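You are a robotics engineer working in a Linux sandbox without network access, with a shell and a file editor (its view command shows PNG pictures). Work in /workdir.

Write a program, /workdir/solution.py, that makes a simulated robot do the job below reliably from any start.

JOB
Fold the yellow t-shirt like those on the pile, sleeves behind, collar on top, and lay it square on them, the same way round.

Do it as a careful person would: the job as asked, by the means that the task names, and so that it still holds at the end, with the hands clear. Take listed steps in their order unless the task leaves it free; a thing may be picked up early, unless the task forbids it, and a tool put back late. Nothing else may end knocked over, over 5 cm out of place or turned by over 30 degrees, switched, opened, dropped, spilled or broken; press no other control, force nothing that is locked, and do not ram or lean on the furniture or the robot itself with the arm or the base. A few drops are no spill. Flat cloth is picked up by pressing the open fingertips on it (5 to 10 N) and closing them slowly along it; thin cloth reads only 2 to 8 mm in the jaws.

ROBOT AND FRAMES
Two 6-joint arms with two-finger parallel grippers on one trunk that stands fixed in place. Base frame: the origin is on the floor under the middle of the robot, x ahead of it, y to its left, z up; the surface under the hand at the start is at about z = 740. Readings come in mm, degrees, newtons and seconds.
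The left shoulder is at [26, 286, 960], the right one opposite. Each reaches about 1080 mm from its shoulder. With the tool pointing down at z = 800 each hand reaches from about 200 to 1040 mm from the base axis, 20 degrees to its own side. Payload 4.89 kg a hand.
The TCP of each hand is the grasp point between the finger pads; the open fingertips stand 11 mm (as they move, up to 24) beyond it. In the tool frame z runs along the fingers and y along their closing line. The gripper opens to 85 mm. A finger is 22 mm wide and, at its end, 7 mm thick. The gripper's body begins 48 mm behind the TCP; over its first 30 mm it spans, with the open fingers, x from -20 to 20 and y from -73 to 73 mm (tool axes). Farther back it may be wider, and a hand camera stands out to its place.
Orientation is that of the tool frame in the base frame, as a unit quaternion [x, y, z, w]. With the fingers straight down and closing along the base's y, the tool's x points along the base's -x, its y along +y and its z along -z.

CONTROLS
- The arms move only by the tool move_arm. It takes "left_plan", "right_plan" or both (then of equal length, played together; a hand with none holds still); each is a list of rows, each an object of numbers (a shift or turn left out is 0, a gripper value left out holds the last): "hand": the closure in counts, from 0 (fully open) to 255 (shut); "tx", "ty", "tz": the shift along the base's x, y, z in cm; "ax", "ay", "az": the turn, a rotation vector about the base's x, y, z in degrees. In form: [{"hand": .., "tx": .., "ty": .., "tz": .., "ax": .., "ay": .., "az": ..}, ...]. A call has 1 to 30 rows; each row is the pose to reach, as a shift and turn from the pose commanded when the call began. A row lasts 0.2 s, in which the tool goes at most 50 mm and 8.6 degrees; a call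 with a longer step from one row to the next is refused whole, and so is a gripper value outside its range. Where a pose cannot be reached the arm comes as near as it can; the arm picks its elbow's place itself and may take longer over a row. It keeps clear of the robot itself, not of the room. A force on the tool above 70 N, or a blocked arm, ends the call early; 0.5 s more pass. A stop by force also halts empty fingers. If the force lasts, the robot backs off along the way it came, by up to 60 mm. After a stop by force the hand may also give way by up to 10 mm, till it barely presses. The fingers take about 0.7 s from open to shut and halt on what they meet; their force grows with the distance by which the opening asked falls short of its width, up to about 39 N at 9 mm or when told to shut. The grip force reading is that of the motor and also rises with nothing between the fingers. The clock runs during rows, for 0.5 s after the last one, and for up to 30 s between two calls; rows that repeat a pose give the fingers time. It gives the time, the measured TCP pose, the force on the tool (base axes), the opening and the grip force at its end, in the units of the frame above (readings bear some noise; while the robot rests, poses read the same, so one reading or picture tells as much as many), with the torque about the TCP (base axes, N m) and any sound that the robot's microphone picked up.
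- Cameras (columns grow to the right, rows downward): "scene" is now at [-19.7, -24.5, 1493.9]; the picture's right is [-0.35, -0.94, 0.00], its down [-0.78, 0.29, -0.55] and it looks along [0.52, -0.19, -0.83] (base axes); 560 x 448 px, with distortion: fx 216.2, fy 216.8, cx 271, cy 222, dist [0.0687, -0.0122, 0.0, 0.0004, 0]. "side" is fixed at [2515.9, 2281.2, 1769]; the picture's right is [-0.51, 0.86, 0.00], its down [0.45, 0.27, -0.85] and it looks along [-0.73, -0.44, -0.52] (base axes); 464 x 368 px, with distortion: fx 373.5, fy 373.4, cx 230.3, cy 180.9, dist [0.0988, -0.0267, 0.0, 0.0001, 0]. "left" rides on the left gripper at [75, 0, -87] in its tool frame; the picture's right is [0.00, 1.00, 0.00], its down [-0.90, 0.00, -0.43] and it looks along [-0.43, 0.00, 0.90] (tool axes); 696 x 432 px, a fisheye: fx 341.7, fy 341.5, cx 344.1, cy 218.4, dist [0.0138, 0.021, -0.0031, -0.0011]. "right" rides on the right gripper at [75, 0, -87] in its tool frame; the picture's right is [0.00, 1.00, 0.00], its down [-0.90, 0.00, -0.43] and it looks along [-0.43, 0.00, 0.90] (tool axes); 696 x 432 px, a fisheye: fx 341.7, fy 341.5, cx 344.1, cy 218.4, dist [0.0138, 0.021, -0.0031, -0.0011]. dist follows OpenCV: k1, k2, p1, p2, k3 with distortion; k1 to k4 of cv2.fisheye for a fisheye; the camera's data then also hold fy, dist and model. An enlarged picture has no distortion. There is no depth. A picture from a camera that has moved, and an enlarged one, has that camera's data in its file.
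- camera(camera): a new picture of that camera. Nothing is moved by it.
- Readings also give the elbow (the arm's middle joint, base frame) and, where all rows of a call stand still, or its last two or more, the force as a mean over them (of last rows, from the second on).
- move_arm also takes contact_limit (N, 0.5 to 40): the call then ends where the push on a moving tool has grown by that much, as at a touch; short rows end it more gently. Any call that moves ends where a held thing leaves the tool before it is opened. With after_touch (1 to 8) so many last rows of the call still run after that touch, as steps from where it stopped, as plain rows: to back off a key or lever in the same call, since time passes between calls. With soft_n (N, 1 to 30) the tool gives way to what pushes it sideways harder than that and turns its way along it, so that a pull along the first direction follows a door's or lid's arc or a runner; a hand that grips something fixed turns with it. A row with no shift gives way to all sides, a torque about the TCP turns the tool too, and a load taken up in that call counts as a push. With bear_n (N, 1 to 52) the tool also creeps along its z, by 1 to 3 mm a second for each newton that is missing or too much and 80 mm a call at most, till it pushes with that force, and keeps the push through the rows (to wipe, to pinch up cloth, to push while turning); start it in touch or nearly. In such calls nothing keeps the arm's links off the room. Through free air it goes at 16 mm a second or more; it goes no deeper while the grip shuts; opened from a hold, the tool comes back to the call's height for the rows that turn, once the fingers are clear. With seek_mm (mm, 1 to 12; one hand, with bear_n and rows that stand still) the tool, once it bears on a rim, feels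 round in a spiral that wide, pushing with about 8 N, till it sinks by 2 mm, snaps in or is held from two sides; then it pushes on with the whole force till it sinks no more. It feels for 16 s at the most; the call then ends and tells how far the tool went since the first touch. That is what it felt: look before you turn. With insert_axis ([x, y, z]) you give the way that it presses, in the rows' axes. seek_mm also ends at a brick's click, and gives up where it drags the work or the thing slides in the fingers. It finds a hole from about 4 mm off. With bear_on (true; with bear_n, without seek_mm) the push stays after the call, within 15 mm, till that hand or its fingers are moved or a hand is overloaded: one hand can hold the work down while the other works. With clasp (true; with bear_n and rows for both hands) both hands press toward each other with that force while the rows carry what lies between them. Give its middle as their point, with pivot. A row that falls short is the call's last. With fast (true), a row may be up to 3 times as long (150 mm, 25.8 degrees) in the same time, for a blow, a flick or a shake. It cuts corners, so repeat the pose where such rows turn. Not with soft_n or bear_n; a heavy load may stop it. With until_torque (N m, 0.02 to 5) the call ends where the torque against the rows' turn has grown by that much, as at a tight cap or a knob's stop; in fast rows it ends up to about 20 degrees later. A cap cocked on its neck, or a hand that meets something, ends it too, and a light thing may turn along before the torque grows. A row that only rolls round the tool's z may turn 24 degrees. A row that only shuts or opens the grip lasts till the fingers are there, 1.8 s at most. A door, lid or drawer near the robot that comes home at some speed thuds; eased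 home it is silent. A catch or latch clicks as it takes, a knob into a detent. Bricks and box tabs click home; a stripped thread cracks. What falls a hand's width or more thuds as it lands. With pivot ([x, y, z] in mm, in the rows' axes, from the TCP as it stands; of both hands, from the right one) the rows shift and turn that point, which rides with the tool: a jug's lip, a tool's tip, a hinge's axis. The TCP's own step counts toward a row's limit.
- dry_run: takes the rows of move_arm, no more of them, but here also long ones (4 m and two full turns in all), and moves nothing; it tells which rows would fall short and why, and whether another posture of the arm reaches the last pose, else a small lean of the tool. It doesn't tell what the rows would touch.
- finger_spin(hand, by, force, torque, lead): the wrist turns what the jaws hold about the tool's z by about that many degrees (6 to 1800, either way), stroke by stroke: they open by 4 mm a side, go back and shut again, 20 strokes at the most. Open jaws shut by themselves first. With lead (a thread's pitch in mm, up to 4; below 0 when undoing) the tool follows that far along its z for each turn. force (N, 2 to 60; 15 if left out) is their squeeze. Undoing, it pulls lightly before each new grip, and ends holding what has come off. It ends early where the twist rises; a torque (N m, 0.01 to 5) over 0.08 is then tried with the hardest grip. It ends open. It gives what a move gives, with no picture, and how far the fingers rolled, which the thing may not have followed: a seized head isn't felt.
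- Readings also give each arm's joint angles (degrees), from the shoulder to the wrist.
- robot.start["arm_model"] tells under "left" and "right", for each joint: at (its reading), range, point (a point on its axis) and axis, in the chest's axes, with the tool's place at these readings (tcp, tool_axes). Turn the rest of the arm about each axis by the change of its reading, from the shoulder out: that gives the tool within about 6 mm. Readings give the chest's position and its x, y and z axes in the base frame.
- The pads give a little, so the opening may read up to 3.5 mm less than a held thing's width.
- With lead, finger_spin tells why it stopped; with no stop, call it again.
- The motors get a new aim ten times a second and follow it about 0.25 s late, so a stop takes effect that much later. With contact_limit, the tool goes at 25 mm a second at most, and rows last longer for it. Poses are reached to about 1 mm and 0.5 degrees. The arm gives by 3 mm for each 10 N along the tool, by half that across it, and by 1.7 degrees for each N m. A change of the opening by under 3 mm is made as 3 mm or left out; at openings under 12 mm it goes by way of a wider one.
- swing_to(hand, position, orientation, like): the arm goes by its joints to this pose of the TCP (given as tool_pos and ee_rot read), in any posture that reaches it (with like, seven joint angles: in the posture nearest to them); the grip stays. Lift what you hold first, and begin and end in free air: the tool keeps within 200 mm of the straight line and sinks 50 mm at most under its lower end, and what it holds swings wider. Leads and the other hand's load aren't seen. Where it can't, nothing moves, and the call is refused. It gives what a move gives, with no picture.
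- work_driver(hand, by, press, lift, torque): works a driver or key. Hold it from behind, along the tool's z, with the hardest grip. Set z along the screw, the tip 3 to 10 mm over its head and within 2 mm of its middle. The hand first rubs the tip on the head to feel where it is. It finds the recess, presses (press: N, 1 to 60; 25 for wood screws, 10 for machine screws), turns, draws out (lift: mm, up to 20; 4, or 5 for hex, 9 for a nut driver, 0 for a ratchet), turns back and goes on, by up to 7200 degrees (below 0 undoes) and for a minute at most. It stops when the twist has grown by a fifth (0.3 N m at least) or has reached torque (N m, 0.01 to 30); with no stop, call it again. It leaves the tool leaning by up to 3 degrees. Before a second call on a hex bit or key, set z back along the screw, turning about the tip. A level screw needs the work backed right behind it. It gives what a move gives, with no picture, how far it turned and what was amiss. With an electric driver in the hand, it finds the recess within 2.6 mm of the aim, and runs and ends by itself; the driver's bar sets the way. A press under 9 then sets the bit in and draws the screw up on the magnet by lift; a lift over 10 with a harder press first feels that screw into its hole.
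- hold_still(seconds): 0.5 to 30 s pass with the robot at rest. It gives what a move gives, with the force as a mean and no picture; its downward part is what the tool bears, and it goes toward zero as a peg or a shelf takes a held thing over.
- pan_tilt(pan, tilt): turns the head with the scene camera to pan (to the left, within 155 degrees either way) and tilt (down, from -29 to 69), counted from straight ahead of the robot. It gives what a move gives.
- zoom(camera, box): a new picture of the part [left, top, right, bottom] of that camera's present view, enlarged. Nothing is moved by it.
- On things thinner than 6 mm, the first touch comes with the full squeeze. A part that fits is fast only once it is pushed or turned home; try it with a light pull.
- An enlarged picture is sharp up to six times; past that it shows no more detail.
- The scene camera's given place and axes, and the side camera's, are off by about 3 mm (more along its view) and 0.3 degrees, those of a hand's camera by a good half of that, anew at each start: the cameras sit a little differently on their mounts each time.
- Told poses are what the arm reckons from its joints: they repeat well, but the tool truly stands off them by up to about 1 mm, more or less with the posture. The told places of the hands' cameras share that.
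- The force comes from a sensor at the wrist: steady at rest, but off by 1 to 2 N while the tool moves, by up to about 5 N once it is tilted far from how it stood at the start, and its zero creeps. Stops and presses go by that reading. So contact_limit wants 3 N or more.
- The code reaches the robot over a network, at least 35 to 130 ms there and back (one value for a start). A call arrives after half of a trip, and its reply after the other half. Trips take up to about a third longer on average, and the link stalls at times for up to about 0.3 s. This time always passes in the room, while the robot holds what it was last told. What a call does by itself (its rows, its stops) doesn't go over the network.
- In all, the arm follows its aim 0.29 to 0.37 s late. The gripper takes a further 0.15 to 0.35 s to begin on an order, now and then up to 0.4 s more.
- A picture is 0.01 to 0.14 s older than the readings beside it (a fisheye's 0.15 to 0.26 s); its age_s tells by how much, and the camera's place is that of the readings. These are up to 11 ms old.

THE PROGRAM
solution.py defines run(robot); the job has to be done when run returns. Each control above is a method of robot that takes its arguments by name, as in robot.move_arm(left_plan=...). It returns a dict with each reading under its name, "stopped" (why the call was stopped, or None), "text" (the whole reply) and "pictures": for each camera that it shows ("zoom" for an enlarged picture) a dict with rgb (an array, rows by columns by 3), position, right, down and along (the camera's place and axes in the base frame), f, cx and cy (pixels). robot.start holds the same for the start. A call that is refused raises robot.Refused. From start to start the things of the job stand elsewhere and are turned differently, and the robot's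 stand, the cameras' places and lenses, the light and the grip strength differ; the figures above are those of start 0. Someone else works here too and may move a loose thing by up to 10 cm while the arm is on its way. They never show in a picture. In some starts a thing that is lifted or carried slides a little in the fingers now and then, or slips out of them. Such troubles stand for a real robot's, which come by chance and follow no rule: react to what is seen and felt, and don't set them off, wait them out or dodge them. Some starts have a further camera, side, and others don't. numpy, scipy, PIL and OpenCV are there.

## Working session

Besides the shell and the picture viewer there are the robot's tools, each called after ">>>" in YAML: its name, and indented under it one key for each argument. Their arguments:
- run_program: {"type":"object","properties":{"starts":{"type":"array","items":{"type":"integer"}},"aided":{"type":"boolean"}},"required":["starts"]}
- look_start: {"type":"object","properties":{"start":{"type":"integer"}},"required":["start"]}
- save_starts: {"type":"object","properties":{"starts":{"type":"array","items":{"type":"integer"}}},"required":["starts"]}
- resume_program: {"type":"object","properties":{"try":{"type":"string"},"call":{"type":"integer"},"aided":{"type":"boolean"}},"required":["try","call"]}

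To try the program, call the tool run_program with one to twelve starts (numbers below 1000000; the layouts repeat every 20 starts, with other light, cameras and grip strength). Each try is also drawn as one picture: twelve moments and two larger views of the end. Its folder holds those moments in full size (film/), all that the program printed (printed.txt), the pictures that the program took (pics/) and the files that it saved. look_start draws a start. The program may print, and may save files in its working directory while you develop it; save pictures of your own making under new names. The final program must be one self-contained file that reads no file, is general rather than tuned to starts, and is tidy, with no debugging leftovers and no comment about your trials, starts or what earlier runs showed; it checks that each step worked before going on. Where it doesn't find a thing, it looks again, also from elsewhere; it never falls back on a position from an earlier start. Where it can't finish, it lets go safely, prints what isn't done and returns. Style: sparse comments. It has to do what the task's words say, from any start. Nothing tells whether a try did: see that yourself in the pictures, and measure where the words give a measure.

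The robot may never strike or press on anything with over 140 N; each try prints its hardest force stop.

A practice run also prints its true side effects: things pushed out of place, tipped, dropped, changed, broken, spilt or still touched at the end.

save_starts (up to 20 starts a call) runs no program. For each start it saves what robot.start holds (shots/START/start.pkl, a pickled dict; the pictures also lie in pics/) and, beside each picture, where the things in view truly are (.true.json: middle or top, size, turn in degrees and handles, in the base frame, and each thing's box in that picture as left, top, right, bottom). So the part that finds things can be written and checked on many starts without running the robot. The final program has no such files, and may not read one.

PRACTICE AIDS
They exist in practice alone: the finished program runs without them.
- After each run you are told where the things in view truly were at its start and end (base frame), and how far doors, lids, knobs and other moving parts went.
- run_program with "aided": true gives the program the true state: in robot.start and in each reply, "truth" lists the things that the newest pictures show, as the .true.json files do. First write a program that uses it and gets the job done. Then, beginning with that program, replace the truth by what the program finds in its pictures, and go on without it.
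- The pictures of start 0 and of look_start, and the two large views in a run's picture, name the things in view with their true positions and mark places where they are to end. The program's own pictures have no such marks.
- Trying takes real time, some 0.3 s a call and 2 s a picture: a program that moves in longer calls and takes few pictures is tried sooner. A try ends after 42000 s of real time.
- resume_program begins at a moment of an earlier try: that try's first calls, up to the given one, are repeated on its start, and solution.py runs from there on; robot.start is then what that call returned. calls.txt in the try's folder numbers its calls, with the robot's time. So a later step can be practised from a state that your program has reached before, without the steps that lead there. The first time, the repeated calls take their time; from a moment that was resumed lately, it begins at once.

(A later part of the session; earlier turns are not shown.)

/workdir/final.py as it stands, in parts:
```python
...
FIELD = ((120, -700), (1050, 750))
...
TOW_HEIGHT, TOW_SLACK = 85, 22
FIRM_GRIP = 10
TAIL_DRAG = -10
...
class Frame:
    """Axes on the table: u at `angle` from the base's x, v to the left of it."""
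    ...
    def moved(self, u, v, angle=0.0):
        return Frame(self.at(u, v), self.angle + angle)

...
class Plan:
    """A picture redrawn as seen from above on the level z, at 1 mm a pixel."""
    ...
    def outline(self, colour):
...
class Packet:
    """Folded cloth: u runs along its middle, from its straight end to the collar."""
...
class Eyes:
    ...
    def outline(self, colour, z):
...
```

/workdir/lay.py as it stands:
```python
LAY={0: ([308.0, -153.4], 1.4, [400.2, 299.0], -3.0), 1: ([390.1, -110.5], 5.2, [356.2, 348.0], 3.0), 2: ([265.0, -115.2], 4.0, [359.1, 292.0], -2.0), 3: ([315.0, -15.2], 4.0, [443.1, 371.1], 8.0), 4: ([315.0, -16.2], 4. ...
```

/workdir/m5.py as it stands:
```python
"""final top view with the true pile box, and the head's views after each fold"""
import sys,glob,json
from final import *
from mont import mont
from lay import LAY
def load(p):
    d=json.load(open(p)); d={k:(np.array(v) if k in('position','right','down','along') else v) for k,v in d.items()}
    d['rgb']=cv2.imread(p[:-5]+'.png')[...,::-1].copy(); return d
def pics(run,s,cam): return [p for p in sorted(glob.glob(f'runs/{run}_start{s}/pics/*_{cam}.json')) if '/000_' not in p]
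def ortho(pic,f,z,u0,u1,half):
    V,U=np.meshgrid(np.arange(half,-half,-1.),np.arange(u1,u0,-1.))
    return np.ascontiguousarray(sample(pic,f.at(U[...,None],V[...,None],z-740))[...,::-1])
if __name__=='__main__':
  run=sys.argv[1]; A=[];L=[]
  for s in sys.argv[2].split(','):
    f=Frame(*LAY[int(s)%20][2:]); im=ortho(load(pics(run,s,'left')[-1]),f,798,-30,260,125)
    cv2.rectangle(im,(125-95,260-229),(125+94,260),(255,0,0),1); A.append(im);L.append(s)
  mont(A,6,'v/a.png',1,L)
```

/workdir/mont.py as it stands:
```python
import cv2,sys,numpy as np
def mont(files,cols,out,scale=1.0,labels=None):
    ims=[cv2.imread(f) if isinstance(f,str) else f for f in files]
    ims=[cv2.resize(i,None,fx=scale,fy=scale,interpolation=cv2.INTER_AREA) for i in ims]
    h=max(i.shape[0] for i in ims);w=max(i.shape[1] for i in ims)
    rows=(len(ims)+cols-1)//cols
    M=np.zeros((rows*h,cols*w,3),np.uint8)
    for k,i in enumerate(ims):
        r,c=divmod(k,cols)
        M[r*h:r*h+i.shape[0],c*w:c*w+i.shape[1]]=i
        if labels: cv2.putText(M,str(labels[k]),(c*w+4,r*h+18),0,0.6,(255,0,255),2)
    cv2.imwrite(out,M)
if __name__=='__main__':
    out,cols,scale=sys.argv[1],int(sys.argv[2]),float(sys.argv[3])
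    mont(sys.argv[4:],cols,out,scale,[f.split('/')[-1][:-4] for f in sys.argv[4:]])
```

```bash
cd /workdir && cat > w2.py <<'EOF'
from m5 import *
def sq(im): return cv2.resize(im,(int(im.shape[1]*420/im.shape[0]),420),interpolation=cv2.INTER_CUBIC)
f=Frame(*LAY[15][2:]); Zs=[load(p) for p in pics('055',415,'zoom')]
A=[]
for z in Zs[-4:]:
    try:
        o=Plan(z,746,*FIELD).outline('yellow'); pk=Packet(o,180+LAY[15][1]); g=pk.frame.moved(pk.length,0,180); print(pk.length,pk.width,pk.fill,g.angle)
    except Unclear: continue
    A.append(sq(ortho(z,g,749,-20,470,150)))
for p in pics('061',415,'left')[-2:]: A.append(sq(ortho(load(p),f,798,-60,290,190)))
cv2.imwrite('v/b.png',cv2.resize(np.hstack(A),None,fx=0.9,fy=0.9,interpolation=cv2.INTER_AREA))
EOF
python3 w2.py; ls runs/061_start415 runs/061_start415/film runs/061_start415/pics | head -80; cat runs/061_start415/printed.txt; sed -n 385,620p final.py
```

```text
447.45845055737203 163.75150561437138 0.9211202313460978 4.002505710002566
232.31306376904197 170.13725581574423 0.9232579403591296 4.641321885928619
232.48617233902124 170.07887670747706 0.9220684764211178 4.654035120111331
runs/061_start415:
calls.txt
film
film.png
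pics
printed.txt
solution.py

runs/061_start415/film:
00_110s.png
01_117s.png
02_118s.png
03_128s.png
04_135s.png
05_143s.png
06_143s.png
07_152s.png
08_162s.png
09_172s.png
10_181s.png
11_182s.png

runs/061_start415/pics:
128_scene.json
128_scene.png
144_left.json
144_left.png
176_left.json
176_left.png
l 4.9/23.0 r 5.9/16.7 114.2 
l 4.9/22.7 r 5.9/16.6 117.2 
l 4.9/22.5 r 5.9/16.2 118.3 
l 3.5/22.8 r 5.2/15.2 123.5 
l 3.5/22.4 r 5.2/14.7 127.6 
The shirt measures 237 x 195 mm, the pile 219 x 177 mm; edges within 20 mm, turned by -2 degrees.
    def corrected(self, pic):
        return dict(pic, position=pic["position"] + self.head_error)

    def head(self):
        return self.corrected(self.arms.note(self.robot.camera(camera="scene"))["pictures"]["scene"])

    def hand(self, hand):
        """The hand camera's picture, with the fingers' part blacked out."""
        self.arms.settle()
        pic = dict(self.arms.note(self.robot.camera(camera=hand))["pictures"][hand])
        pic["rgb"] = pic["rgb"].copy()
        pic["rgb"][int(pic["cy"]) + 28:] = 0
        return pic

    def from_above(self, point):
        self.arms.play({"left": [(np.array([point[0] + 15, point[1], TABLE + 345]), DOWN, 85)]})
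        return self.hand("left")

    def outline(self, colour, z):
        wide = self.head()
        rough = Plan(wide, z, *FIELD).outline(colour)
        low, high = rough.min(0) - 35, rough.max(0) + 35
        col, row = project(wide, [[x, y, z] for x in (low[0], high[0]) for y in (low[1], high[1])])
        rows, cols = wide["rgb"].shape[:2]
        box = np.clip([col.min(), row.min(), col.max(), row.max()], 0, [cols, rows, cols, rows])
        self.close = self.corrected(self.robot.zoom(camera="scene", box=[int(b) for b in box])["pictures"]["zoom"])
        return Plan(self.close, z, low, high).outline(colour)

    def find(self, colour, height, read):
        """Looks in one way after another, till `read` makes sense of the outline."""
        for pan, aside in VIEWS:
            self.arms.park(aside)
            if pan != self.pan:
                self.arms.note(self.robot.pan_tilt(pan=pan, tilt=52))
                self.pan = pan
            try:
                return read(self.outline(colour, TABLE + height))
            except Unclear as reason:
                last = reason
        raise last

    def calibrate(self, shirt):
        """Corrects the head camera's place by a hand camera's view of the same outline."""
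        f, outline = shirt.frame, shirt.outline
        hand = "left" if f.origin[1] > -20 else "right"
        self.arms.play({hand: [(f.at(125, 0, 400), upright(f.v, [0, 1, 0]), None)]})
        plan = Plan(self.hand(hand), TABLE + 3, outline.min(0) - 130, outline.max(0) + 130)
        seen = plan.outline("yellow")
        blind = cv2.dilate((plan.rgb.max(2) == 0).astype(np.uint8), np.ones((15, 15)))
        seen = seen[blind[plan.cells(seen)] == 0]
        scale, shift, tree = 1.0, np.zeros(2), cKDTree(outline)
        for _ in range(80):
            miss, near = tree.query((seen - shift) / scale)
            a, b = outline[near] - outline[near].mean(0), seen - seen.mean(0)
            scale = np.sum(a * b) / np.sum(a * a)
            shift = seen.mean(0) - scale * outline[near].mean(0)
        eye = self.head()["position"]
        error = np.r_[eye[:2] * scale + shift, TABLE + (eye[2] - TABLE) * scale] - eye
        if np.linalg.norm(error) > 30 or np.median(miss) > 3:
            raise Missed("the head's and the hand's view of the shirt don't agree")
        self.head_error += error

    def pile(self):
        """The pile's top shirt and the height of its top, from two views of the left hand."""
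        middle = self.find("red", 30, centroid)
        views = [self.from_above(middle + [0, side]) for side in (70, -70)]

        def outlines(z):
            return [Plan(pic, z, middle - 230, middle + 230).outline("red") for pic in views]

        levels = TABLE + np.array([20, 50])
        apart = [np.subtract(*map(centroid, outlines(z)))[1] for z in levels]
        z = levels[0] - apart[0] * np.ptp(levels) / (apart[1] - apart[0])
        if not TABLE + 5 < z < TABLE + 120:
            raise Missed("the two views of the pile don't agree")
        other, pile = map(Packet, outlines(z))
        if pile.fill < 0.8 or np.abs(pile.frame.local(other.frame.origin)).max() > 10:
            raise Missed("the pile doesn't show whole")
        return pile, z + 7 - TABLE

    def edge_offset(self, hand, grip):
        """How far the cloth's edge under the hand lies beyond where it was expected."""
        plan = Plan(self.hand(hand), TABLE + grip.thick, grip.edge - 70, grip.edge + 70)
        cloth = coloured(plan.rgb, "yellow")
        toward_camera = grip.rot.apply([1, 0, 0])
        steps = np.arange(-25, 26)
        found = []
        for aside in range(-6, 13, 2):
            on = cloth[plan.cells(grip.edge + aside * toward_camera + np.outer(steps, grip.normal))]
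            if on[:4].all() and not on[-4:].any():
                found.append(steps[on].max())
        if len(found) < 5:
            raise Missed("the cloth's edge isn't under the hand")
        return np.median(found)


def hanging_skew(pic, frame, height):
    """The angle in degrees by which the packet, held at `height` over `frame`, hangs to the left."""
    v, drop = np.meshgrid(np.arange(-150.0, 151), [120.0, 135, 150])
    cloth = coloured(sample(pic, frame.at(12, v[..., None], height - drop[..., None])), "yellow")
    middles = [(v[0, on].min() + v[0, on].max()) / 2 for on in cloth if on.sum() > 120]
    return np.degrees(np.clip(np.median(middles), -14, 14) / 135) if middles else 0.0


# ---------------------------------------------------------------- grips and paths

class Grip:
    """A pinch at an edge: one finger `bite` inside it, the other on the table beside it."""

    def __init__(self, edge, normal, rot, bite=28, thick=2):
        self.edge, self.normal, self.rot = np.array(edge, float), unit(normal), rot
        self.bite, self.thick = bite, thick

    @property
    def width(self):
        return self.bite + 12.5

    @property
    def held(self):
        return self.edge - self.bite * self.normal

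    def above(self, height):
        low_corner = 11 * abs(self.rot.apply([1, 0, 0])[2])
        middle = self.held + self.normal * self.width / 2
        return pose(middle + Z * (height + self.thick + low_corner), self.rot, self.width)

    def closing_rows(self):
        """Shuts slowly, with the inner finger kept where it is."""
        rows = []
        for width in [*np.linspace(self.width, 13, 5)[1:], 0, 0, 0]:
            shift = -self.normal * (self.width - max(width, 4)) / 20
            rows.append({"hand": counts(width), "tx": shift[0], "ty": shift[1]})
        return rows


def corner_rot(frame, hand):
    """For two hands side by side: closing along u, wrists and cameras leaning apart."""
    return turn(frame.u, -SIDE[hand] * 10) * upright(frame.u, SIDE[hand] * frame.u)


def fold_path(grip, line, out, rows, slack, height, pull=0, lean=0, yaw=0, roll=0):
    """Carries the pinched cloth in a low arch over a line, to its mirror image."""
    reach = (grip.held - line) @ out
    foot = grip.held - reach * out
    path = []
    for t in np.arange(1, rows + 1) / rows:
        s = 1 - 2 * t
        rise = reach * (np.hypot(1, slack) - np.hypot(s, slack)) + height * min(1, 4 * t)
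        rot = turn(out, roll * t) * turn(Z, yaw * t) * grip.rot
        rot = turn(np.cross(out, Z), lean * max(0, (t - 0.3) / 0.7)) * rot
        path.append(pose(foot + out * (reach * s + pull * t) + Z * rise, rot, 0))
    return path


def way_out(p, rot, away):
    """Opens with the lower finger kept still, and draws back from under the cloth."""
    y, back = rot.apply([0, 1, 0]), rot.apply([0, 0, -1])
    p = p + 14 * y * y[2]
    flat = away * (8 + 28 * max(0, back @ away))
    steps = ((0, 1, 28), (0, 1, 28), (0.3, 3, 28), (0.65, 9, 28), (1, 22, 28), (1, 60, 45), (1, 100, 55))
    return [(p + flat * s + Z * z, rot, width) for s, z, width in steps]


# ---------------------------------------------------------------- the job

class Job:
    def __init__(self, robot):
        self.arms = Arms(robot)
        self.eyes = Eyes(robot, self.arms)
        self.pile, self.pile_height = None, 0
        self.shirt = self.frame = None
        self.to_do = ["folding the sides in", "folding the shirt across", "laying it square on the pile"]

    def work(self):
        self.attempt(self.survey)
        self.attempt(self.measure_pile)
        side = self.attempt(self.fold_first_side)
        first_line = self.attempt(self.check_side, side, -side)
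        self.smooth_sleeve(side, STROKE_HEIGHTS[0])
        self.attempt(self.fold_second_side, -side, first_line)
        self.attempt(self.check_side, -side, 0)
        self.smooth_sleeve(-side, STROKE_HEIGHTS[1])
        self.to_do.pop(0)
        self.attempt(self.fold_across)
        self.to_do.pop(0)
        self.attempt(self.stack)
        self.arms.park()
        self.pat_flat()
        self.check_result()
        self.to_do.pop(0)
        self.arms.park()

    def attempt(self, step, *args):
        for tries_left in (3, 2, 1, 0):
            try:
                return step(*args)
            except Missed as reason:
                if not tries_left:
                    raise
                print(f"Trying again: {reason}.")
                self.let_go()

    def let_go(self):
        """Sets down what is held, opens the hands and parks them."""
        arms = self.arms
        if held := arms.holding():
            drop = min(arms.pos(h)[2] for h in held) - (TABLE + self.pile_height + 50)
            if drop > 0:
                arms.play({h: [(arms.pos(h) - drop * Z, arms.rot(h), 0)] for h in held}, 30)
        if low := [h for h in HANDS if arms.pos(h)[2] < TABLE + 160]:
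            steps = ((8, None), (8, 45), (8, 45), (110, 55))
            arms.play({h: [(arms.pos(h) + z * Z, arms.rot(h), w) for z, w in steps] for h in low})
        arms.park()

    # looking

    def survey(self):
        self.eyes.calibrate(self.eyes.find("yellow", 3, Shirt))

    def measure_pile(self):
        self.pile, self.pile_height = self.eyes.pile()

    @property
    def side_line(self):
        return self.pile.width / 2 - SIDE_INSET

    def locate(self, open_side):
        """Finds the partly folded shirt by its collar, its hem and the side still open, if any."""
        edge = self.shirt.edge
        model = edge[(np.abs(edge[:, 1]) < 60) | (open_side * edge[:, 1] > 0)][::3]

        def read(outline):
            u, v = self.frame.local(outline).T
            collar = v[u < u.min() + 25]
            guesses = self.frame, self.frame.moved(u.min(), (collar.min() + collar.max()) / 2)
            frame, share = max((register(model, outline, f) for f in guesses), key=lambda fit: fit[1])
```

View /workdir/v/b.png

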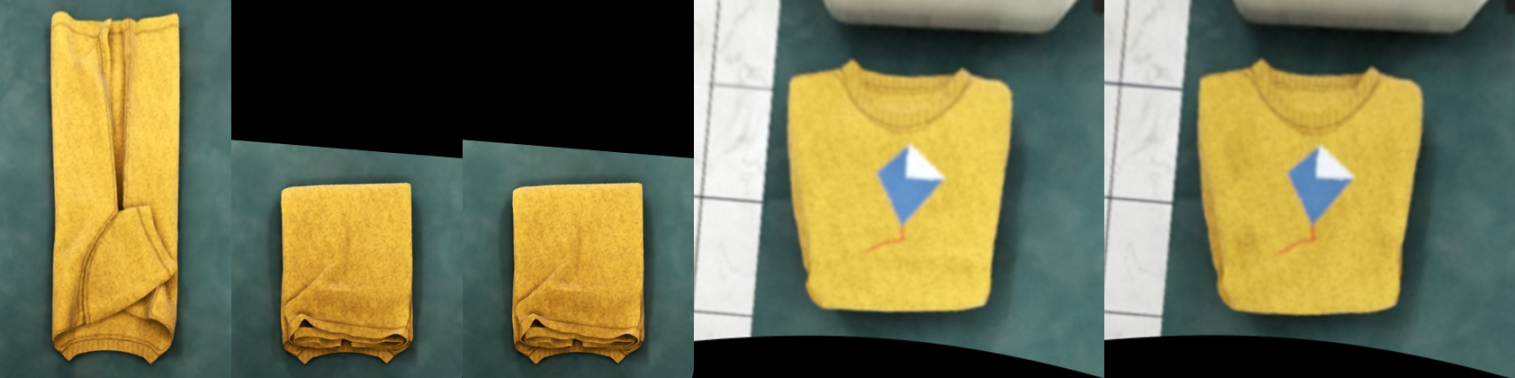

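```bash
cd /workdir && sed -i 's/^FIRM_GRIP = 10$/FIRM_GRIP = 8/' final.py && cp final.py solution.py && grep -n FIRM_GRIP solution.py && python3 -m pyflakes solution.py; python3 -c "import solution"
```

```text
31:FIRM_GRIP = 8
664:            if weak := [h for h in HANDS if arms.state[h + "_gripper_force"] < FIRM_GRIP]:
python3.13: No module named pyflakes
```

>>> run_program:
  starts: [501,502,504,506,508,509,511,513,515,516,518,519]

```text
start 501: the program ran to its end; ended at 169 s after 154 calls; force stops 0; side effects: none; picture: runs/063_start501/film.png
truly, at the start (base frame, mm): yellow t-shirt middle [609.0, -90.0, 742.0], its own corners (two of the hem, then the upper outer ends) [[825.0, 96.0, 742.0], [854.0, -235.0, 742.0], [517.0, -352.0, 743.0], [472.0, 151.0, 743.0]], the middle of its top edge [407.0, -108.0, 742.0], 100% lying open; jam jar middle [643.0, -459.0, 773.0], turned -90.0 degrees; jam jar middle [564.0, -502.0, 773.0], turned -90.0 degrees; jar clip middle [488.0, -463.0, 760.0], turned -84.0 degrees; folded t-shirt middle [470.0, 354.0, 771.0], turned -87.0 degrees; jam jar middle [643.0, -545.0, 773.0], turned -90.0 degrees; folded t-shirt middle [480.0, 359.0, 750.0], turned -90.0 degrees; jam jar middle [564.0, -588.0, 773.0], turned -90.0 degrees; jar clip middle [488.0, -560.0, 760.0], turned -94.0 degrees; jar clip middle [409.0, -512.0, 760.0], turned -97.0 degrees; jam jar middle [643.0, -631.0, 773.0], turned -90.0 degrees; jar clip middle [409.0, -608.0, 760.0], turned -87.0 degrees; jar clip middle [488.0, -656.0, 760.0], turned -81.0 degrees
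truly, at the end (base frame, mm): yellow t-shirt middle [461.0, 360.0, 794.0], its own corners (two of the hem, then the upper outer ends) [[527.0, 411.0, 786.0], [536.0, 327.0, 787.0], [491.0, 409.0, 791.0], [545.0, 324.0, 798.0]], the middle of its top edge [589.0, 363.0, 777.0], 29% lying open; folded t-shirt middle [470.0, 354.0, 771.0], turned -87.0 degrees; jam jar middle [643.0, -459.0, 773.0], turned -90.0 degrees; folded t-shirt middle [480.0, 359.0, 750.0], turned -90.0 degrees; jam jar middle [564.0, -502.0, 773.0], turned -90.0 degrees; jar clip middle [488.0, -463.0, 760.0], turned -84.0 degrees; jam jar middle [643.0, -545.0, 773.0], turned -90.0 degrees; jam jar middle [564.0, -588.0, 773.0], turned -90.0 degrees; jar clip middle [488.0, -560.0, 760.0], turned -94.0 degrees; jar clip middle [409.0, -512.0, 760.0], turned -97.0 degrees; washing basket middle [890.0, 315.0, 777.0], turned -88.0 degrees; jam jar middle [643.0, -631.0, 773.0], turned -90.0 degrees; jar clip middle [409.0, -608.0, 760.0], turned -87.0 degrees; jar clip middle [488.0, -656.0, 760.0], turned -81.0 degrees
The shirt measures 241 x 177 mm, the pile 218 x 178 mm; edges within 13 mm, turned by 1 degrees.

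start 502: the program ran to its end; ended at 172 s after 152 calls; force stops 0; side effects: none; picture: runs/063_start502/film.png
truly, at the start (base frame, mm): yellow t-shirt middle [484.0, -100.0, 742.0], its own corners (two of the hem, then the upper outer ends) [[703.0, 82.0, 742.0], [727.0, -250.0, 742.0], [387.0, -360.0, 743.0], [352.0, 143.0, 743.0]], the middle of its top edge [282.0, -115.0, 742.0], 100% lying open; jam jar middle [543.0, -509.0, 773.0], turned -90.0 degrees; jam jar middle [543.0, -595.0, 773.0], turned -90.0 degrees; jam jar middle [464.0, -552.0, 773.0], turned -90.0 degrees; jam jar middle [543.0, -681.0, 773.0], turned -90.0 degrees; jam jar middle [464.0, -638.0, 773.0], turned -90.0 degrees; jar clip middle [388.0, -514.0, 760.0], turned -84.0 degrees; folded t-shirt middle [473.0, 288.0, 771.0], turned -92.0 degrees; folded t-shirt middle [483.0, 288.0, 750.0], turned -95.0 degrees; jar clip middle [388.0, -610.0, 760.0], turned -94.0 degrees; washing basket middle [790.0, 265.0, 777.0], turned -88.0 degrees; jar clip middle [309.0, -562.0, 760.0], turned -97.0 degrees
truly, at the end (base frame, mm): yellow t-shirt middle [463.0, 294.0, 793.0], its own corners (two of the hem, then the upper outer ends) [[566.0, 330.0, 792.0], [556.0, 258.0, 787.0], [490.0, 363.0, 794.0], [487.0, 238.0, 790.0]], the middle of its top edge [579.0, 305.0, 784.0], 25% lying open; folded t-shirt middle [473.0, 288.0, 771.0], turned -92.0 degrees; folded t-shirt middle [483.0, 288.0, 750.0], turned -95.0 degrees; jam jar middle [543.0, -509.0, 773.0], turned -90.0 degrees; washing basket middle [790.0, 265.0, 777.0], turned -88.0 degrees; jam jar middle [464.0, -552.0, 773.0], turned -90.0 degrees; jam jar middle [543.0, -595.0, 773.0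], turned -90.0 degrees; jar clip middle [388.0, -514.0, 760.0], turned -84.0 degrees; jam jar middle [464.0, -638.0, 773.0], turned -90.0 degrees; jam jar middle [543.0, -681.0, 773.0], turned -90.0 degrees; jar clip middle [388.0, -610.0, 760.0], turned -94.0 degrees; jar clip middle [309.0, -562.0, 760.0], turned -97.0 degrees
The shirt measures 223 x 173 mm, the pile 218 x 177 mm; edges within 12 mm, turned by 3 degrees.

start 504: the program ran to its end; ended at 157 s after 145 calls; force stops 0; side effects: none; picture: runs/063_start504/film.png
truly, at the start (base frame, mm): yellow t-shirt middle [534.0, 0.0, 742.0], its own corners (two of the hem, then the upper outer ends) [[753.0, 182.0, 742.0], [777.0, -150.0, 742.0], [437.0, -260.0, 743.0], [402.0, 243.0, 743.0]], the middle of its top edge [332.0, -15.0, 742.0], 100% lying open; jam jar middle [593.0, -409.0, 773.0], turned -90.0 degrees; folded t-shirt middle [528.0, 377.0, 771.0], turned -82.0 degrees; jam jar middle [514.0, -452.0, 773.0], turned -90.0 degrees; jar clip middle [438.0, -414.0, 760.0], turned -84.0 degrees; jam jar middle [593.0, -495.0, 773.0], turned -90.0 degrees; folded t-shirt middle [540.0, 387.0, 750.0], turned -85.0 degrees; jam jar middle [514.0, -538.0, 773.0], turned -90.0 degrees; jar clip middle [438.0, -510.0, 760.0], turned -94.0 degrees; jam jar middle [593.0, -581.0, 773.0], turned -90.0 degrees; jar clip middle [359.0, -462.0, 760.0], turned -97.0 degrees; washing basket middle [840.0, 365.0, 777.0], turned -88.0 degrees; jar clip middle [438.0, -606.0, 760.0], turned -81.0 degrees; jar clip middle [359.0, -558.0, 760.0], turned -87.0 degrees
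truly, at the end (base frame, mm): yellow t-shirt middle [521.0, 380.0, 794.0], its own corners (two of the hem, then the upper outer ends) [[607.0, 425.0, 788.0], [613.0, 349.0, 786.0], [570.0, 446.0, 799.0], [558.0, 324.0, 791.0]], the middle of its top edge [638.0, 405.0, 783.0], 27% lying open; jam jar middle [593.0, -409.0, 773.0], turned -90.0 degrees; folded t-shirt middle [528.0, 377.0, 771.0], turned -82.0 degrees; folded t-shirt middle [540.0, 387.0, 750.0], turned -85.0 degrees; jam jar middle [514.0, -452.0, 773.0], turned -90.0 degrees; jam jar middle [593.0, -495.0, 773.0], turned -90.0 degrees; jar clip middle [438.0, -414.0, 760.0], turned -84.0 degrees; jam jar middle [514.0, -538.0, 773.0], turned -90.0 degrees; jam jar middle [593.0, -581.0, 773.0], turned -90.0 degrees; jar clip middle [438.0, -510.0, 760.0], turned -94.0 degrees; washing basket middle [840.0, 365.0, 777.0], turned -88.0 degrees; jar clip middle [359.0, -462.0, 760.0], turned -97.0 degrees; jar clip middle [438.0, -606.0, 760.0], turned -81.0 degrees; jar clip middle [359.0, -558.0, 760.0], turned -87.0 degrees
The shirt measures 232 x 177 mm, the pile 218 x 176 mm; edges within 12 mm, turned by -0 degrees.

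start 506: the program ran to its end; ended at 187 s after 153 calls; force stops 0; side effects: none; picture: runs/063_start506/film.png
truly, at the start (base frame, mm): yellow t-shirt middle [487.0, 15.0, 742.0], its own corners (two of the hem, then the upper outer ends) [[707.0, 196.0, 742.0], [729.0, -137.0, 742.0], [389.0, -245.0, 743.0], [356.0, 259.0, 743.0]], the middle of its top edge [285.0, 2.0, 742.0], 100% lying open; jam jar middle [543.0, -359.0, 773.0], turned -90.0 degrees; washing basket middle [790.0, 415.0, 777.0], turned -88.0 degrees; folded t-shirt middle [484.0, 438.0, 771.0], turned -94.0 degrees; jam jar middle [543.0, -445.0, 773.0], turned -90.0 degrees; jam jar middle [464.0, -402.0, 773.0], turned -90.0 degrees; folded t-shirt middle [494.0, 437.0, 750.0], turned -97.0 degrees; jar clip middle [388.0, -364.0, 760.0], turned -84.0 degrees; jam jar middle [464.0, -488.0, 773.0], turned -90.0 degrees; jam jar middle [543.0, -531.0, 773.0], turned -90.0 degrees; jar clip middle [388.0, -460.0, 760.0], turned -94.0 degrees
truly, at the end (base frame, mm): yellow t-shirt middle [482.0, 443.0, 795.0], its own corners (two of the hem, then the upper outer ends) [[571.0, 480.0, 791.0], [550.0, 378.0, 784.0], [549.0, 494.0, 801.0], [534.0, 392.0, 791.0]], the middle of its top edge [605.0, 445.0, 780.0], 27% lying open; jam jar middle [543.0, -359.0, 773.0], turned -90.0 degrees; jam jar middle [543.0, -445.0, 773.0], turned -90.0 degrees; jam jar middle [464.0, -402.0, 773.0], turned -90.0 degrees; folded t-shirt middle [484.0, 438.0, 771.0], turned -94.0 degrees; folded t-shirt middle [494.0, 437.0, 750.0], turned -97.0 degrees; jam jar middle [464.0, -488.0, 773.0], turned -90.0 degrees; jam jar middle [543.0, -531.0, 773.0], turned -90.0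 degrees; washing basket middle [790.0, 415.0, 777.0], turned -88.0 degrees; jar clip middle [388.0, -364.0, 760.0], turned -84.0 degrees; jar clip middle [388.0, -460.0, 760.0], turned -94.0 degrees; jar clip middle [309.0, -412.0, 760.0], turned -97.0 degrees; jar clip middle [388.0, -556.0, 760.0], turned -81.0 degrees; jar clip middle [309.0, -508.0, 760.0], turned -87.0 degrees
The shirt measures 234 x 178 mm, the pile 218 x 177 mm; edges within 17 mm, turned by 1 degrees.

start 508: the program ran to its end; ended at 183 s after 153 calls; force stops 0; side effects: none; picture: runs/063_start508/film.png
truly, at the start (base frame, mm): yellow t-shirt middle [534.0, -50.0, 742.0], its own corners (two of the hem, then the upper outer ends) [[753.0, 132.0, 742.0], [777.0, -200.0, 742.0], [437.0, -310.0, 743.0], [402.0, 193.0, 743.0]], the middle of its top edge [332.0, -65.0, 742.0], 100% lying open; folded t-shirt middle [573.0, 309.0, 771.0], turned -88.0 degrees; folded t-shirt middle [583.0, 314.0, 750.0], turned -91.0 degrees; jam jar middle [593.0, -459.0, 773.0], turned -90.0 degrees; jar clip middle [438.0, -464.0, 760.0], turned -84.0 degrees; jam jar middle [514.0, -502.0, 773.0], turned -90.0 degrees; jam jar middle [593.0, -545.0, 773.0], turned -90.0 degrees; washing basket middle [840.0, 315.0, 777.0], turned -88.0 degrees; jar clip middle [359.0, -512.0, 760.0], turned -97.0 degrees; jar clip middle [438.0, -560.0, 760.0], turned -94.0 degrees; jam jar middle [514.0, -588.0, 773.0], turned -90.0 degrees
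truly, at the end (base frame, mm): yellow t-shirt middle [572.0, 317.0, 794.0], its own corners (two of the hem, then the upper outer ends) [[650.0, 367.0, 785.0], [645.0, 281.0, 783.0], [628.0, 370.0, 797.0], [614.0, 259.0, 799.0]], the middle of its top edge [695.0, 329.0, 773.0], 28% lying open; folded t-shirt middle [573.0, 309.0, 771.0], turned -88.0 degrees; folded t-shirt middle [583.0, 314.0, 750.0], turned -91.0 degrees; jam jar middle [593.0, -459.0, 773.0], turned -90.0 degrees; jam jar middle [514.0, -502.0, 773.0], turned -90.0 degrees; jam jar middle [593.0, -545.0, 773.0], turned -90.0 degrees; jar clip middle [438.0, -464.0, 760.0], turned -84.0 degrees; washing basket middle [840.0, 315.0, 777.0], turned -88.0 degrees; jam jar middle [514.0, -588.0, 773.0], turned -90.0 degrees; jar clip middle [438.0, -560.0, 760.0], turned -94.0 degrees; jam jar middle [593.0, -631.0, 773.0], turned -90.0 degrees; jar clip middle [359.0, -512.0, 760.0], turned -97.0 degrees; jar clip middle [438.0, -656.0, 760.0], turned -81.0 degrees; jar clip middle [359.0, -608.0, 760.0], turned -87.0 degrees
The shirt measures 235 x 172 mm, the pile 219 x 177 mm; edges within 22 mm, turned by 2 degrees.

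start 509: the program ran to its end; ended at 170 s after 145 calls; force stops 0; side effects: none; picture: runs/063_start509/film.png
truly, at the start (base frame, mm): yellow t-shirt middle [634.0, 0.0, 742.0], its own corners (two of the hem, then the upper outer ends) [[853.0, 182.0, 742.0], [877.0, -150.0, 742.0], [537.0, -260.0, 743.0], [502.0, 243.0, 743.0]], the middle of its top edge [432.0, -15.0, 742.0], 100% lying open; jar clip middle [538.0, -414.0, 760.0], turned -84.0 degrees; jam jar middle [693.0, -409.0, 773.0], turned -90.0 degrees; jam jar middle [614.0, -452.0, 773.0], turned -90.0 degrees; folded t-shirt middle [623.0, 394.0, 771.0], turned -88.0 degrees; folded t-shirt middle [634.0, 399.0, 750.0], turned -90.0 degrees; jar clip middle [459.0, -462.0, 760.0], turned -97.0 degrees; jam jar middle [693.0, -495.0, 773.0], turned -90.0 degrees; jar clip middle [538.0, -510.0, 760.0], turned -94.0 degrees; jam jar middle [614.0, -538.0, 773.0], turned -90.0 degrees; jar clip middle [459.0, -558.0, 760.0], turned -87.0 degrees; jam jar middle [693.0, -581.0, 773.0], turned -90.0 degrees; jar clip middle [538.0, -606.0, 760.0], turned -81.0 degrees
truly, at the end (base frame, mm): yellow t-shirt middle [617.0, 389.0, 794.0], its own corners (two of the hem, then the upper outer ends) [[691.0, 452.0, 785.0], [690.0, 344.0, 788.0], [668.0, 442.0, 797.0], [673.0, 325.0, 798.0]], the middle of its top edge [743.0, 376.0, 778.0], 29% lying open; folded t-shirt middle [623.0, 394.0, 771.0], turned -88.0 degrees; jam jar middle [693.0, -409.0, 773.0], turned -90.0 degrees; jam jar middle [614.0, -452.0, 773.0], turned -90.0 degrees; jar clip middle [538.0, -414.0, 760.0], turned -84.0 degrees; folded t-shirt middle [634.0, 399.0, 750.0], turned -90.0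 degrees; jam jar middle [693.0, -495.0, 773.0], turned -90.0 degrees; jar clip middle [538.0, -510.0, 760.0], turned -94.0 degrees; jar clip middle [459.0, -462.0, 760.0], turned -97.0 degrees; jam jar middle [614.0, -538.0, 773.0], turned -90.0 degrees; jam jar middle [693.0, -581.0, 773.0], turned -90.0 degrees; jar clip middle [459.0, -558.0, 760.0], turned -87.0 degrees; jar clip middle [538.0, -606.0, 760.0], turned -81.0 degrees; washing basket middle [940.0, 365.0, 777.0], turned -88.0 degrees
The shirt measures 234 x 189 mm, the pile 219 x 178 mm; edges within 15 mm, turned by -1 degrees.

start 511: the program ran to its end; ended at 166 s after 150 calls; force stops 0; side effects: none; picture: runs/063_start511/film.png
truly, at the start (base frame, mm): yellow t-shirt middle [555.0, -61.0, 742.0], its own corners (two of the hem, then the upper outer ends) [[754.0, 143.0, 742.0], [812.0, -185.0, 742.0], [486.0, -329.0, 743.0], [398.0, 167.0, 743.0]], the middle of its top edge [355.0, -96.0, 742.0], 100% lying open; folded t-shirt middle [465.0, 363.0, 771.0], turned -84.0 degrees; jam jar middle [593.0, -409.0, 773.0], turned -90.0 degrees; folded t-shirt middle [477.0, 372.0, 750.0], turned -86.0 degrees; jam jar middle [514.0, -452.0, 773.0], turned -90.0 degrees; jam jar middle [593.0, -495.0, 773.0], turned -90.0 degrees; jar clip middle [438.0, -414.0, 760.0], turned -84.0 degrees; washing basket middle [840.0, 365.0, 777.0], turned -88.0 degrees; jam jar middle [514.0, -538.0, 773.0], turned -90.0 degrees; jam jar middle [593.0, -581.0, 773.0], turned -90.0 degrees; jar clip middle [438.0, -510.0, 760.0], turned -94.0 degrees; jar clip middle [359.0, -462.0, 760.0], turned -97.0 degrees
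truly, at the end (base frame, mm): yellow t-shirt middle [457.0, 368.0, 793.0], its own corners (two of the hem, then the upper outer ends) [[546.0, 407.0, 790.0], [542.0, 343.0, 791.0], [493.0, 434.0, 791.0], [501.0, 315.0, 796.0]], the middle of its top edge [571.0, 396.0, 783.0], 27% lying open; jam jar middle [593.0, -409.0, 773.0], turned -90.0 degrees; folded t-shirt middle [465.0, 363.0, 771.0], turned -84.0 degrees; jam jar middle [514.0, -452.0, 773.0], turned -90.0 degrees; jam jar middle [593.0, -495.0, 773.0], turned -90.0 degrees; folded t-shirt middle [477.0, 372.0, 750.0], turned -86.0 degrees; jar clip middle [438.0, -414.0, 760.0], turned -84.0 degrees; jam jar middle [514.0, -538.0, 773.0], turned -90.0 degrees; jam jar middle [593.0, -581.0, 773.0], turned -90.0 degrees; jar clip middle [438.0, -510.0, 760.0], turned -94.0 degrees; washing basket middle [840.0, 365.0, 777.0], turned -88.0 degrees; jar clip middle [359.0, -462.0, 760.0], turned -97.0 degrees; jar clip middle [438.0, -606.0, 760.0], turned -81.0 degrees; jar clip middle [359.0, -558.0, 760.0], turned -87.0 degrees
The shirt measures 227 x 174 mm, the pile 218 x 177 mm; edges within 11 mm, turned by 2 degrees.

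start 513: the program ran to its end; ended at 176 s after 153 calls; force stops 0; side effects: none; picture: runs/063_start513/film.png
truly, at the start (base frame, mm): yellow t-shirt middle [589.0, -148.0, 742.0], its own corners (two of the hem, then the upper outer ends) [[804.0, 40.0, 742.0], [835.0, -292.0, 742.0], [498.0, -409.0, 743.0], [451.0, 93.0, 743.0]], the middle of its top edge [387.0, -166.0, 742.0], 100% lying open; jam jar middle [593.0, -509.0, 773.0], turned -90.0 degrees; jam jar middle [593.0, -595.0, 773.0], turned -90.0 degrees; folded t-shirt middle [499.0, 282.0, 771.0], turned -88.0 degrees; jam jar middle [514.0, -552.0, 773.0], turned -90.0 degrees; folded t-shirt middle [510.0, 287.0, 750.0], turned -90.0 degrees; jar clip middle [438.0, -514.0, 760.0], turned -84.0 degrees; jam jar middle [593.0, -681.0, 773.0], turned -90.0 degrees; jam jar middle [514.0, -638.0, 773.0], turned -90.0 degrees; washing basket middle [840.0, 265.0, 777.0], turned -88.0 degrees; jar clip middle [438.0, -610.0, 760.0], turned -94.0 degrees; jar clip middle [359.0, -562.0, 760.0], turned -97.0 degrees
truly, at the end (base frame, mm): yellow t-shirt middle [485.0, 283.0, 793.0], its own corners (two of the hem, then the upper outer ends) [[575.0, 317.0, 788.0], [589.0, 231.0, 787.0], [519.0, 344.0, 790.0], [536.0, 230.0, 796.0]], the middle of its top edge [599.0, 296.0, 783.0], 27% lying open; folded t-shirt middle [499.0, 282.0, 771.0], turned -88.0 degrees; folded t-shirt middle [510.0, 287.0, 750.0], turned -90.0 degrees; jam jar middle [593.0, -509.0, 773.0], turned -90.0 degrees; jam jar middle [514.0, -552.0, 773.0], turned -90.0 degrees; jar clip middle [438.0, -514.0, 760.0], turned -84.0 degrees; washing basket middle [840.0, 265.0, 777.0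], turned -88.0 degrees; jam jar middle [593.0, -595.0, 773.0], turned -90.0 degrees; jam jar middle [514.0, -638.0, 773.0], turned -90.0 degrees; jar clip middle [438.0, -610.0, 760.0], turned -94.0 degrees; jar clip middle [359.0, -562.0, 760.0], turned -97.0 degrees; jam jar middle [593.0, -681.0, 773.0], turned -90.0 degrees
The shirt measures 227 x 179 mm, the pile 219 x 177 mm; edges within 8 mm, turned by 1 degrees.

start 515: the program ran to its end; ended at 160 s after 145 calls; force stops 0; side effects: none; picture: runs/063_start515/film.png
truly, at the start (base frame, mm): yellow t-shirt middle [534.0, -50.0, 742.0], its own corners (two of the hem, then the upper outer ends) [[753.0, 132.0, 742.0], [777.0, -200.0, 742.0], [437.0, -310.0, 743.0], [402.0, 193.0, 743.0]], the middle of its top edge [332.0, -64.0, 742.0], 100% lying open; jam jar middle [593.0, -459.0, 773.0], turned -90.0 degrees; jam jar middle [514.0, -502.0, 773.0], turned -90.0 degrees; folded t-shirt middle [554.0, 338.0, 771.0], turned -85.0 degrees; jar clip middle [438.0, -464.0, 760.0], turned -84.0 degrees; folded t-shirt middle [566.0, 346.0, 750.0], turned -87.0 degrees; jam jar middle [593.0, -545.0, 773.0], turned -90.0 degrees; washing basket middle [840.0, 315.0, 777.0], turned -88.0 degrees; jam jar middle [514.0, -588.0, 773.0], turned -90.0 degrees; jar clip middle [438.0, -560.0, 760.0], turned -94.0 degrees; jar clip middle [359.0, -512.0, 760.0], turned -97.0 degrees; jam jar middle [593.0, -631.0, 773.0], turned -90.0 degrees; jar clip middle [359.0, -608.0, 760.0], turned -87.0 degrees; jar clip middle [438.0, -656.0, 760.0], turned -81.0 degrees
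truly, at the end (base frame, mm): yellow t-shirt middle [540.0, 343.0, 794.0], its own corners (two of the hem, then the upper outer ends) [[636.0, 382.0, 789.0], [654.0, 313.0, 791.0], [564.0, 415.0, 795.0], [578.0, 285.0, 793.0]], the middle of its top edge [652.0, 362.0, 784.0], 25% lying open; folded t-shirt middle [554.0, 338.0, 771.0], turned -85.0 degrees; folded t-shirt middle [566.0, 346.0, 750.0], turned -87.0 degrees; jam jar middle [593.0, -459.0, 773.0], turned -90.0 degrees; jam jar middle [514.0, -502.0, 773.0], turned -90.0 degrees; jam jar middle [593.0, -545.0, 773.0], turned -90.0 degrees; jar clip middle [438.0, -464.0, 760.0], turned -84.0 degrees; washing basket middle [840.0, 315.0, 777.0], turned -88.0 degrees; jam jar middle [514.0, -588.0, 773.0], turned -90.0 degrees; jar clip middle [438.0, -560.0, 760.0], turned -94.0 degrees; jam jar middle [593.0, -631.0, 773.0], turned -90.0 degrees; jar clip middle [359.0, -512.0, 760.0], turned -97.0 degrees; jar clip middle [438.0, -656.0, 760.0], turned -81.0 degrees; jar clip middle [359.0, -608.0, 760.0], turned -87.0 degrees
The shirt measures 224 x 166 mm, the pile 218 x 177 mm; edges within 11 mm, turned by 3 degrees.

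start 516: the program ran to its end; ended at 180 s after 146 calls; force stops 0; side effects: none; picture: runs/063_start516/film.png
truly, at the start (base frame, mm): yellow t-shirt middle [645.0, -53.0, 742.0], its own corners (two of the hem, then the upper outer ends) [[876.0, 114.0, 742.0], [877.0, -219.0, 742.0], [531.0, -306.0, 743.0], [530.0, 199.0, 743.0]], the middle of its top edge [442.0, -53.0, 742.0], 100% lying open; jam jar middle [693.0, -409.0, 773.0], turned -90.0 degrees; folded t-shirt middle [659.0, 362.0, 771.0], turned -94.0 degrees; jam jar middle [614.0, -452.0, 773.0], turned -90.0 degrees; folded t-shirt middle [669.0, 361.0, 750.0], turned -97.0 degrees; jar clip middle [538.0, -414.0, 760.0], turned -84.0 degrees; jam jar middle [693.0, -495.0, 773.0], turned -90.0 degrees; jam jar middle [614.0, -538.0, 773.0], turned -90.0 degrees; jar clip middle [538.0, -510.0, 760.0], turned -94.0 degrees; jar clip middle [459.0, -462.0, 760.0], turned -97.0 degrees; jam jar middle [693.0, -581.0, 773.0], turned -90.0 degrees; washing basket middle [940.0, 365.0, 777.0], turned -88.0 degrees; jar clip middle [459.0, -558.0, 760.0], turned -87.0 degrees; jar clip middle [538.0, -606.0, 760.0], turned -81.0 degrees
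truly, at the end (base frame, mm): yellow t-shirt middle [656.0, 362.0, 793.0], its own corners (two of the hem, then the upper outer ends) [[745.0, 397.0, 785.0], [728.0, 323.0, 786.0], [704.0, 424.0, 798.0], [675.0, 304.0, 792.0]], the middle of its top edge [776.0, 346.0, 780.0], 28% lying open; folded t-shirt middle [659.0, 362.0, 771.0], turned -94.0 degrees; jam jar middle [693.0, -409.0, 773.0], turned -90.0 degrees; jam jar middle [614.0, -452.0, 773.0], turned -90.0 degrees; jar clip middle [538.0, -414.0, 760.0], turned -84.0 degrees; folded t-shirt middle [669.0, 361.0, 750.0], turned -97.0 degrees; jam jar middle [693.0, -495.0, 773.0], turned -90.0 degrees; jar clip middle [538.0, -510.0, 760.0], turned -94.0 degrees; jar clip middle [459.0, -462.0, 760.0], turned -97.0 degrees; jam jar middle [614.0, -538.0, 773.0], turned -90.0 degrees; jam jar middle [693.0, -581.0, 773.0], turned -90.0 degrees; jar clip middle [459.0, -558.0, 760.0], turned -87.0 degrees; jar clip middle [538.0, -606.0, 760.0], turned -81.0 degrees; washing basket middle [940.0, 365.0, 777.0], turned -88.0 degrees
The shirt measures 234 x 181 mm, the pile 219 x 178 mm; edges within 18 mm, turned by 1 degrees.

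start 518: the program ran to its end; ended at 175 s after 150 calls; force stops 0; side effects: none; picture: runs/063_start518/film.png
truly, at the start (base frame, mm): yellow t-shirt middle [534.0, 50.0, 742.0], its own corners (two of the hem, then the upper outer ends) [[753.0, 232.0, 742.0], [777.0, -100.0, 742.0], [437.0, -210.0, 743.0], [402.0, 293.0, 743.0]], the middle of its top edge [332.0, 35.0, 742.0], 100% lying open; jam jar middle [593.0, -359.0, 773.0], turned -90.0 degrees; folded t-shirt middle [514.0, 406.0, 771.0], turned -79.0 degrees; folded t-shirt middle [525.0, 419.0, 750.0], turned -81.0 degrees; washing basket middle [840.0, 415.0, 777.0], turned -88.0 degrees; jam jar middle [593.0, -445.0, 773.0], turned -90.0 degrees; jam jar middle [514.0, -402.0, 773.0], turned -90.0 degrees; jar clip middle [438.0, -364.0, 760.0], turned -84.0 degrees; jam jar middle [514.0, -488.0, 773.0], turned -90.0 degrees; jam jar middle [593.0, -531.0, 773.0], turned -90.0 degrees; jar clip middle [438.0, -460.0, 760.0], turned -94.0 degrees; jar clip middle [359.0, -412.0, 760.0], turned -97.0 degrees; jar clip middle [438.0, -556.0, 760.0], turned -81.0 degrees
truly, at the end (base frame, mm): yellow t-shirt middle [505.0, 406.0, 795.0], its own corners (two of the hem, then the upper outer ends) [[580.0, 472.0, 788.0], [595.0, 384.0, 783.0], [535.0, 473.0, 801.0], [561.0, 357.0, 804.0]], the middle of its top edge [622.0, 426.0, 783.0], 27% lying open; jam jar middle [593.0, -359.0, 773.0], turned -90.0 degrees; jam jar middle [514.0, -402.0, 773.0], turned -90.0 degrees; jam jar middle [593.0, -445.0, 773.0], turned -90.0 degrees; folded t-shirt middle [514.0, 406.0, 771.0], turned -79.0 degrees; folded t-shirt middle [524.0, 419.0, 750.0], turned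 -81.0 degrees; jam jar middle [514.0, -488.0, 773.0], turned -90.0 degrees; jar clip middle [438.0, -364.0, 760.0], turned -84.0 degrees; jam jar middle [593.0, -531.0, 773.0], turned -90.0 degrees; jar clip middle [438.0, -460.0, 760.0], turned -94.0 degrees; jar clip middle [359.0, -412.0, 760.0], turned -97.0 degrees; washing basket middle [840.0, 415.0, 777.0], turned -88.0 degrees; jar clip middle [438.0, -556.0, 760.0], turned -81.0 degrees; jar clip middle [359.0, -508.0, 760.0], turned -87.0 degrees
The shirt measures 231 x 171 mm, the pile 218 x 176 mm; edges within 11 mm, turned by 1 degrees.

start 519: the program ran to its end; ended at 187 s after 149 calls; force stops 0; side effects: none; picture: runs/063_start519/film.png
truly, at the start (base frame, mm): yellow t-shirt middle [513.0, -16.0, 742.0], its own corners (two of the hem, then the upper outer ends) [[730.0, 169.0, 742.0], [757.0, -163.0, 742.0], [419.0, -277.0, 743.0], [378.0, 226.0, 743.0]], the middle of its top edge [311.0, -33.0, 742.0], 100% lying open; folded t-shirt middle [465.0, 426.0, 771.0], turned -96.0 degrees; jam jar middle [543.0, -359.0, 773.0], turned -90.0 degrees; folded t-shirt middle [475.0, 424.0, 750.0], turned -98.0 degrees; washing basket middle [790.0, 415.0, 777.0], turned -88.0 degrees; jam jar middle [464.0, -402.0, 773.0], turned -90.0 degrees; jam jar middle [543.0, -445.0, 773.0], turned -90.0 degrees; jar clip middle [388.0, -364.0, 760.0], turned -84.0 degrees; jam jar middle [464.0, -488.0, 773.0], turned -90.0 degrees; jam jar middle [543.0, -531.0, 773.0], turned -90.0 degrees; jar clip middle [388.0, -460.0, 760.0], turned -94.0 degrees; jar clip middle [309.0, -412.0, 760.0], turned -97.0 degrees
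truly, at the end (base frame, mm): yellow t-shirt middle [456.0, 431.0, 793.0], its own corners (two of the hem, then the upper outer ends) [[560.0, 465.0, 792.0], [552.0, 389.0, 786.0], [491.0, 491.0, 795.0], [491.0, 365.0, 792.0]], the middle of its top edge [570.0, 421.0, 783.0], 26% lying open; jam jar middle [543.0, -359.0, 773.0], turned -90.0 degrees; jam jar middle [543.0, -445.0, 773.0], turned -90.0 degrees; jam jar middle [464.0, -402.0, 773.0], turned -90.0 degrees; folded t-shirt middle [465.0, 426.0, 771.0], turned -96.0 degrees; folded t-shirt middle [475.0, 424.0, 750.0], turned -98.0 degrees; jam jar middle [464.0, -488.0, 773.0], turned -90.0 degrees; jam jar middle [543.0, -531.0, 773.0], turned -90.0 degrees; washing basket middle [790.0, 415.0, 777.0], turned -88.0 degrees; jar clip middle [388.0, -364.0, 760.0], turned -84.0 degrees; jar clip middle [388.0, -460.0, 760.0], turned -94.0 degrees; jar clip middle [309.0, -412.0, 760.0], turned -97.0 degrees; jar clip middle [388.0, -556.0, 760.0], turned -81.0 degrees; jar clip middle [309.0, -508.0, 760.0], turned -87.0 degrees
The shirt measures 224 x 173 mm, the pile 219 x 177 mm; edges within 6 mm, turned by 2 degrees.
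```

```bash
cd /workdir && python3 m5.py 063 501,502,504,506,508,509,511,513,515,516,518,519 && python3 m12.py 063:501,502,504,506,508,509,511,513,515,516,518,519; cat mont.py
```

```text
501 strip w [162 161 164 169 170] hem slant 2.8 collar -11 | fold slant 1.4 mid [1 2 1] | final box 186 median 177 out 5 4 collar off -6
502 strip w [156 157 163 165 168] hem slant -0.5 collar 6 | fold slant 2.4 mid [ 2  0 -1] | final box 186 median 171 out 10 5 collar off -12
504 strip w [169 166 165 166 165] hem slant 3.3 collar 4 | fold slant -3.3 mid [4 3 5] | final box 190 median 179 out 4 7 collar off 9
506 strip w [153 155 159 159 161] hem slant 4.2 collar 10 | fold slant 1.1 mid [-5 -5 -2] | final box 191 median 177 out 7 7 collar off 10
508 strip w [152 155 157 160 162] hem slant 2.2 collar 8 | fold slant -5.4 mid [0 2 7] | final box 181 median 172 out 6 3 collar off 3
509 strip w [160 160 161 163 164] hem slant 3.0 collar 1 | fold slant -1.5 mid [4 7 9] | final box 203 median 184 out 10 9 collar off -20
511 strip w [168 167 165 167 166] hem slant 1.6 collar -3 | fold slant -3.6 mid [0 2 4] | final box 187 median 172 out 8 7 collar off -10
513 strip w [169 167 167 168 169] hem slant -0.2 collar -4 | fold slant -2.4 mid [-2  0  5] | final box 194 median 177 out 9 7 collar off 6
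515 strip w [161 165 165 168 168] hem slant -0.5 collar 5 | fold slant -1.9 mid [2 3 4] | final box 184 median 167 out 10 7 collar off 5
516 strip w [158 157 163 164 166] hem slant -1.1 collar 2 | fold slant -1.8 mid [1 1 4] | final box 188 median 178 out 5 5 collar off -8
518 strip w [165 165 165 164 160] hem slant -0.9 collar 5 | fold slant -2.2 mid [3 4 6] | final box 181 median 168 out 9 4 collar off -4
519 strip w [167 167 169 173 177] hem slant -1.2 collar 1 | fold slant 1.8 mid [ 2  0 -1] | final box 182 median 172 out 9 1 collar off 0
import cv2,sys,numpy as np
def mont(files,cols,out,scale=1.0,labels=None):
    ims=[cv2.imread(f) if isinstance(f,str) else f for f in files]
    ims=[cv2.resize(i,None,fx=scale,fy=scale,interpolation=cv2.INTER_AREA) for i in ims]
    h=max(i.shape[0] for i in ims);w=max(i.shape[1] for i in ims)
    rows=(len(ims)+cols-1)//cols
    M=np.zeros((rows*h,cols*w,3),np.uint8)
    for k,i in enumerate(ims):
        r,c=divmod(k,cols)
        M[r*h:r*h+i.shape[0],c*w:c*w+i.shape[1]]=i
        if labels: cv2.putText(M,str(labels[k]),(c*w+4,r*h+18),0,0.6,(255,0,255),2)
    cv2.imwrite(out,M)
if __name__=='__main__':
    out,cols,scale=sys.argv[1],int(sys.argv[2]),float(sys.argv[3])
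    mont(sys.argv[4:],cols,out,scale,[f.split('/')[-1][:-4] for f in sys.argv[4:]])
```

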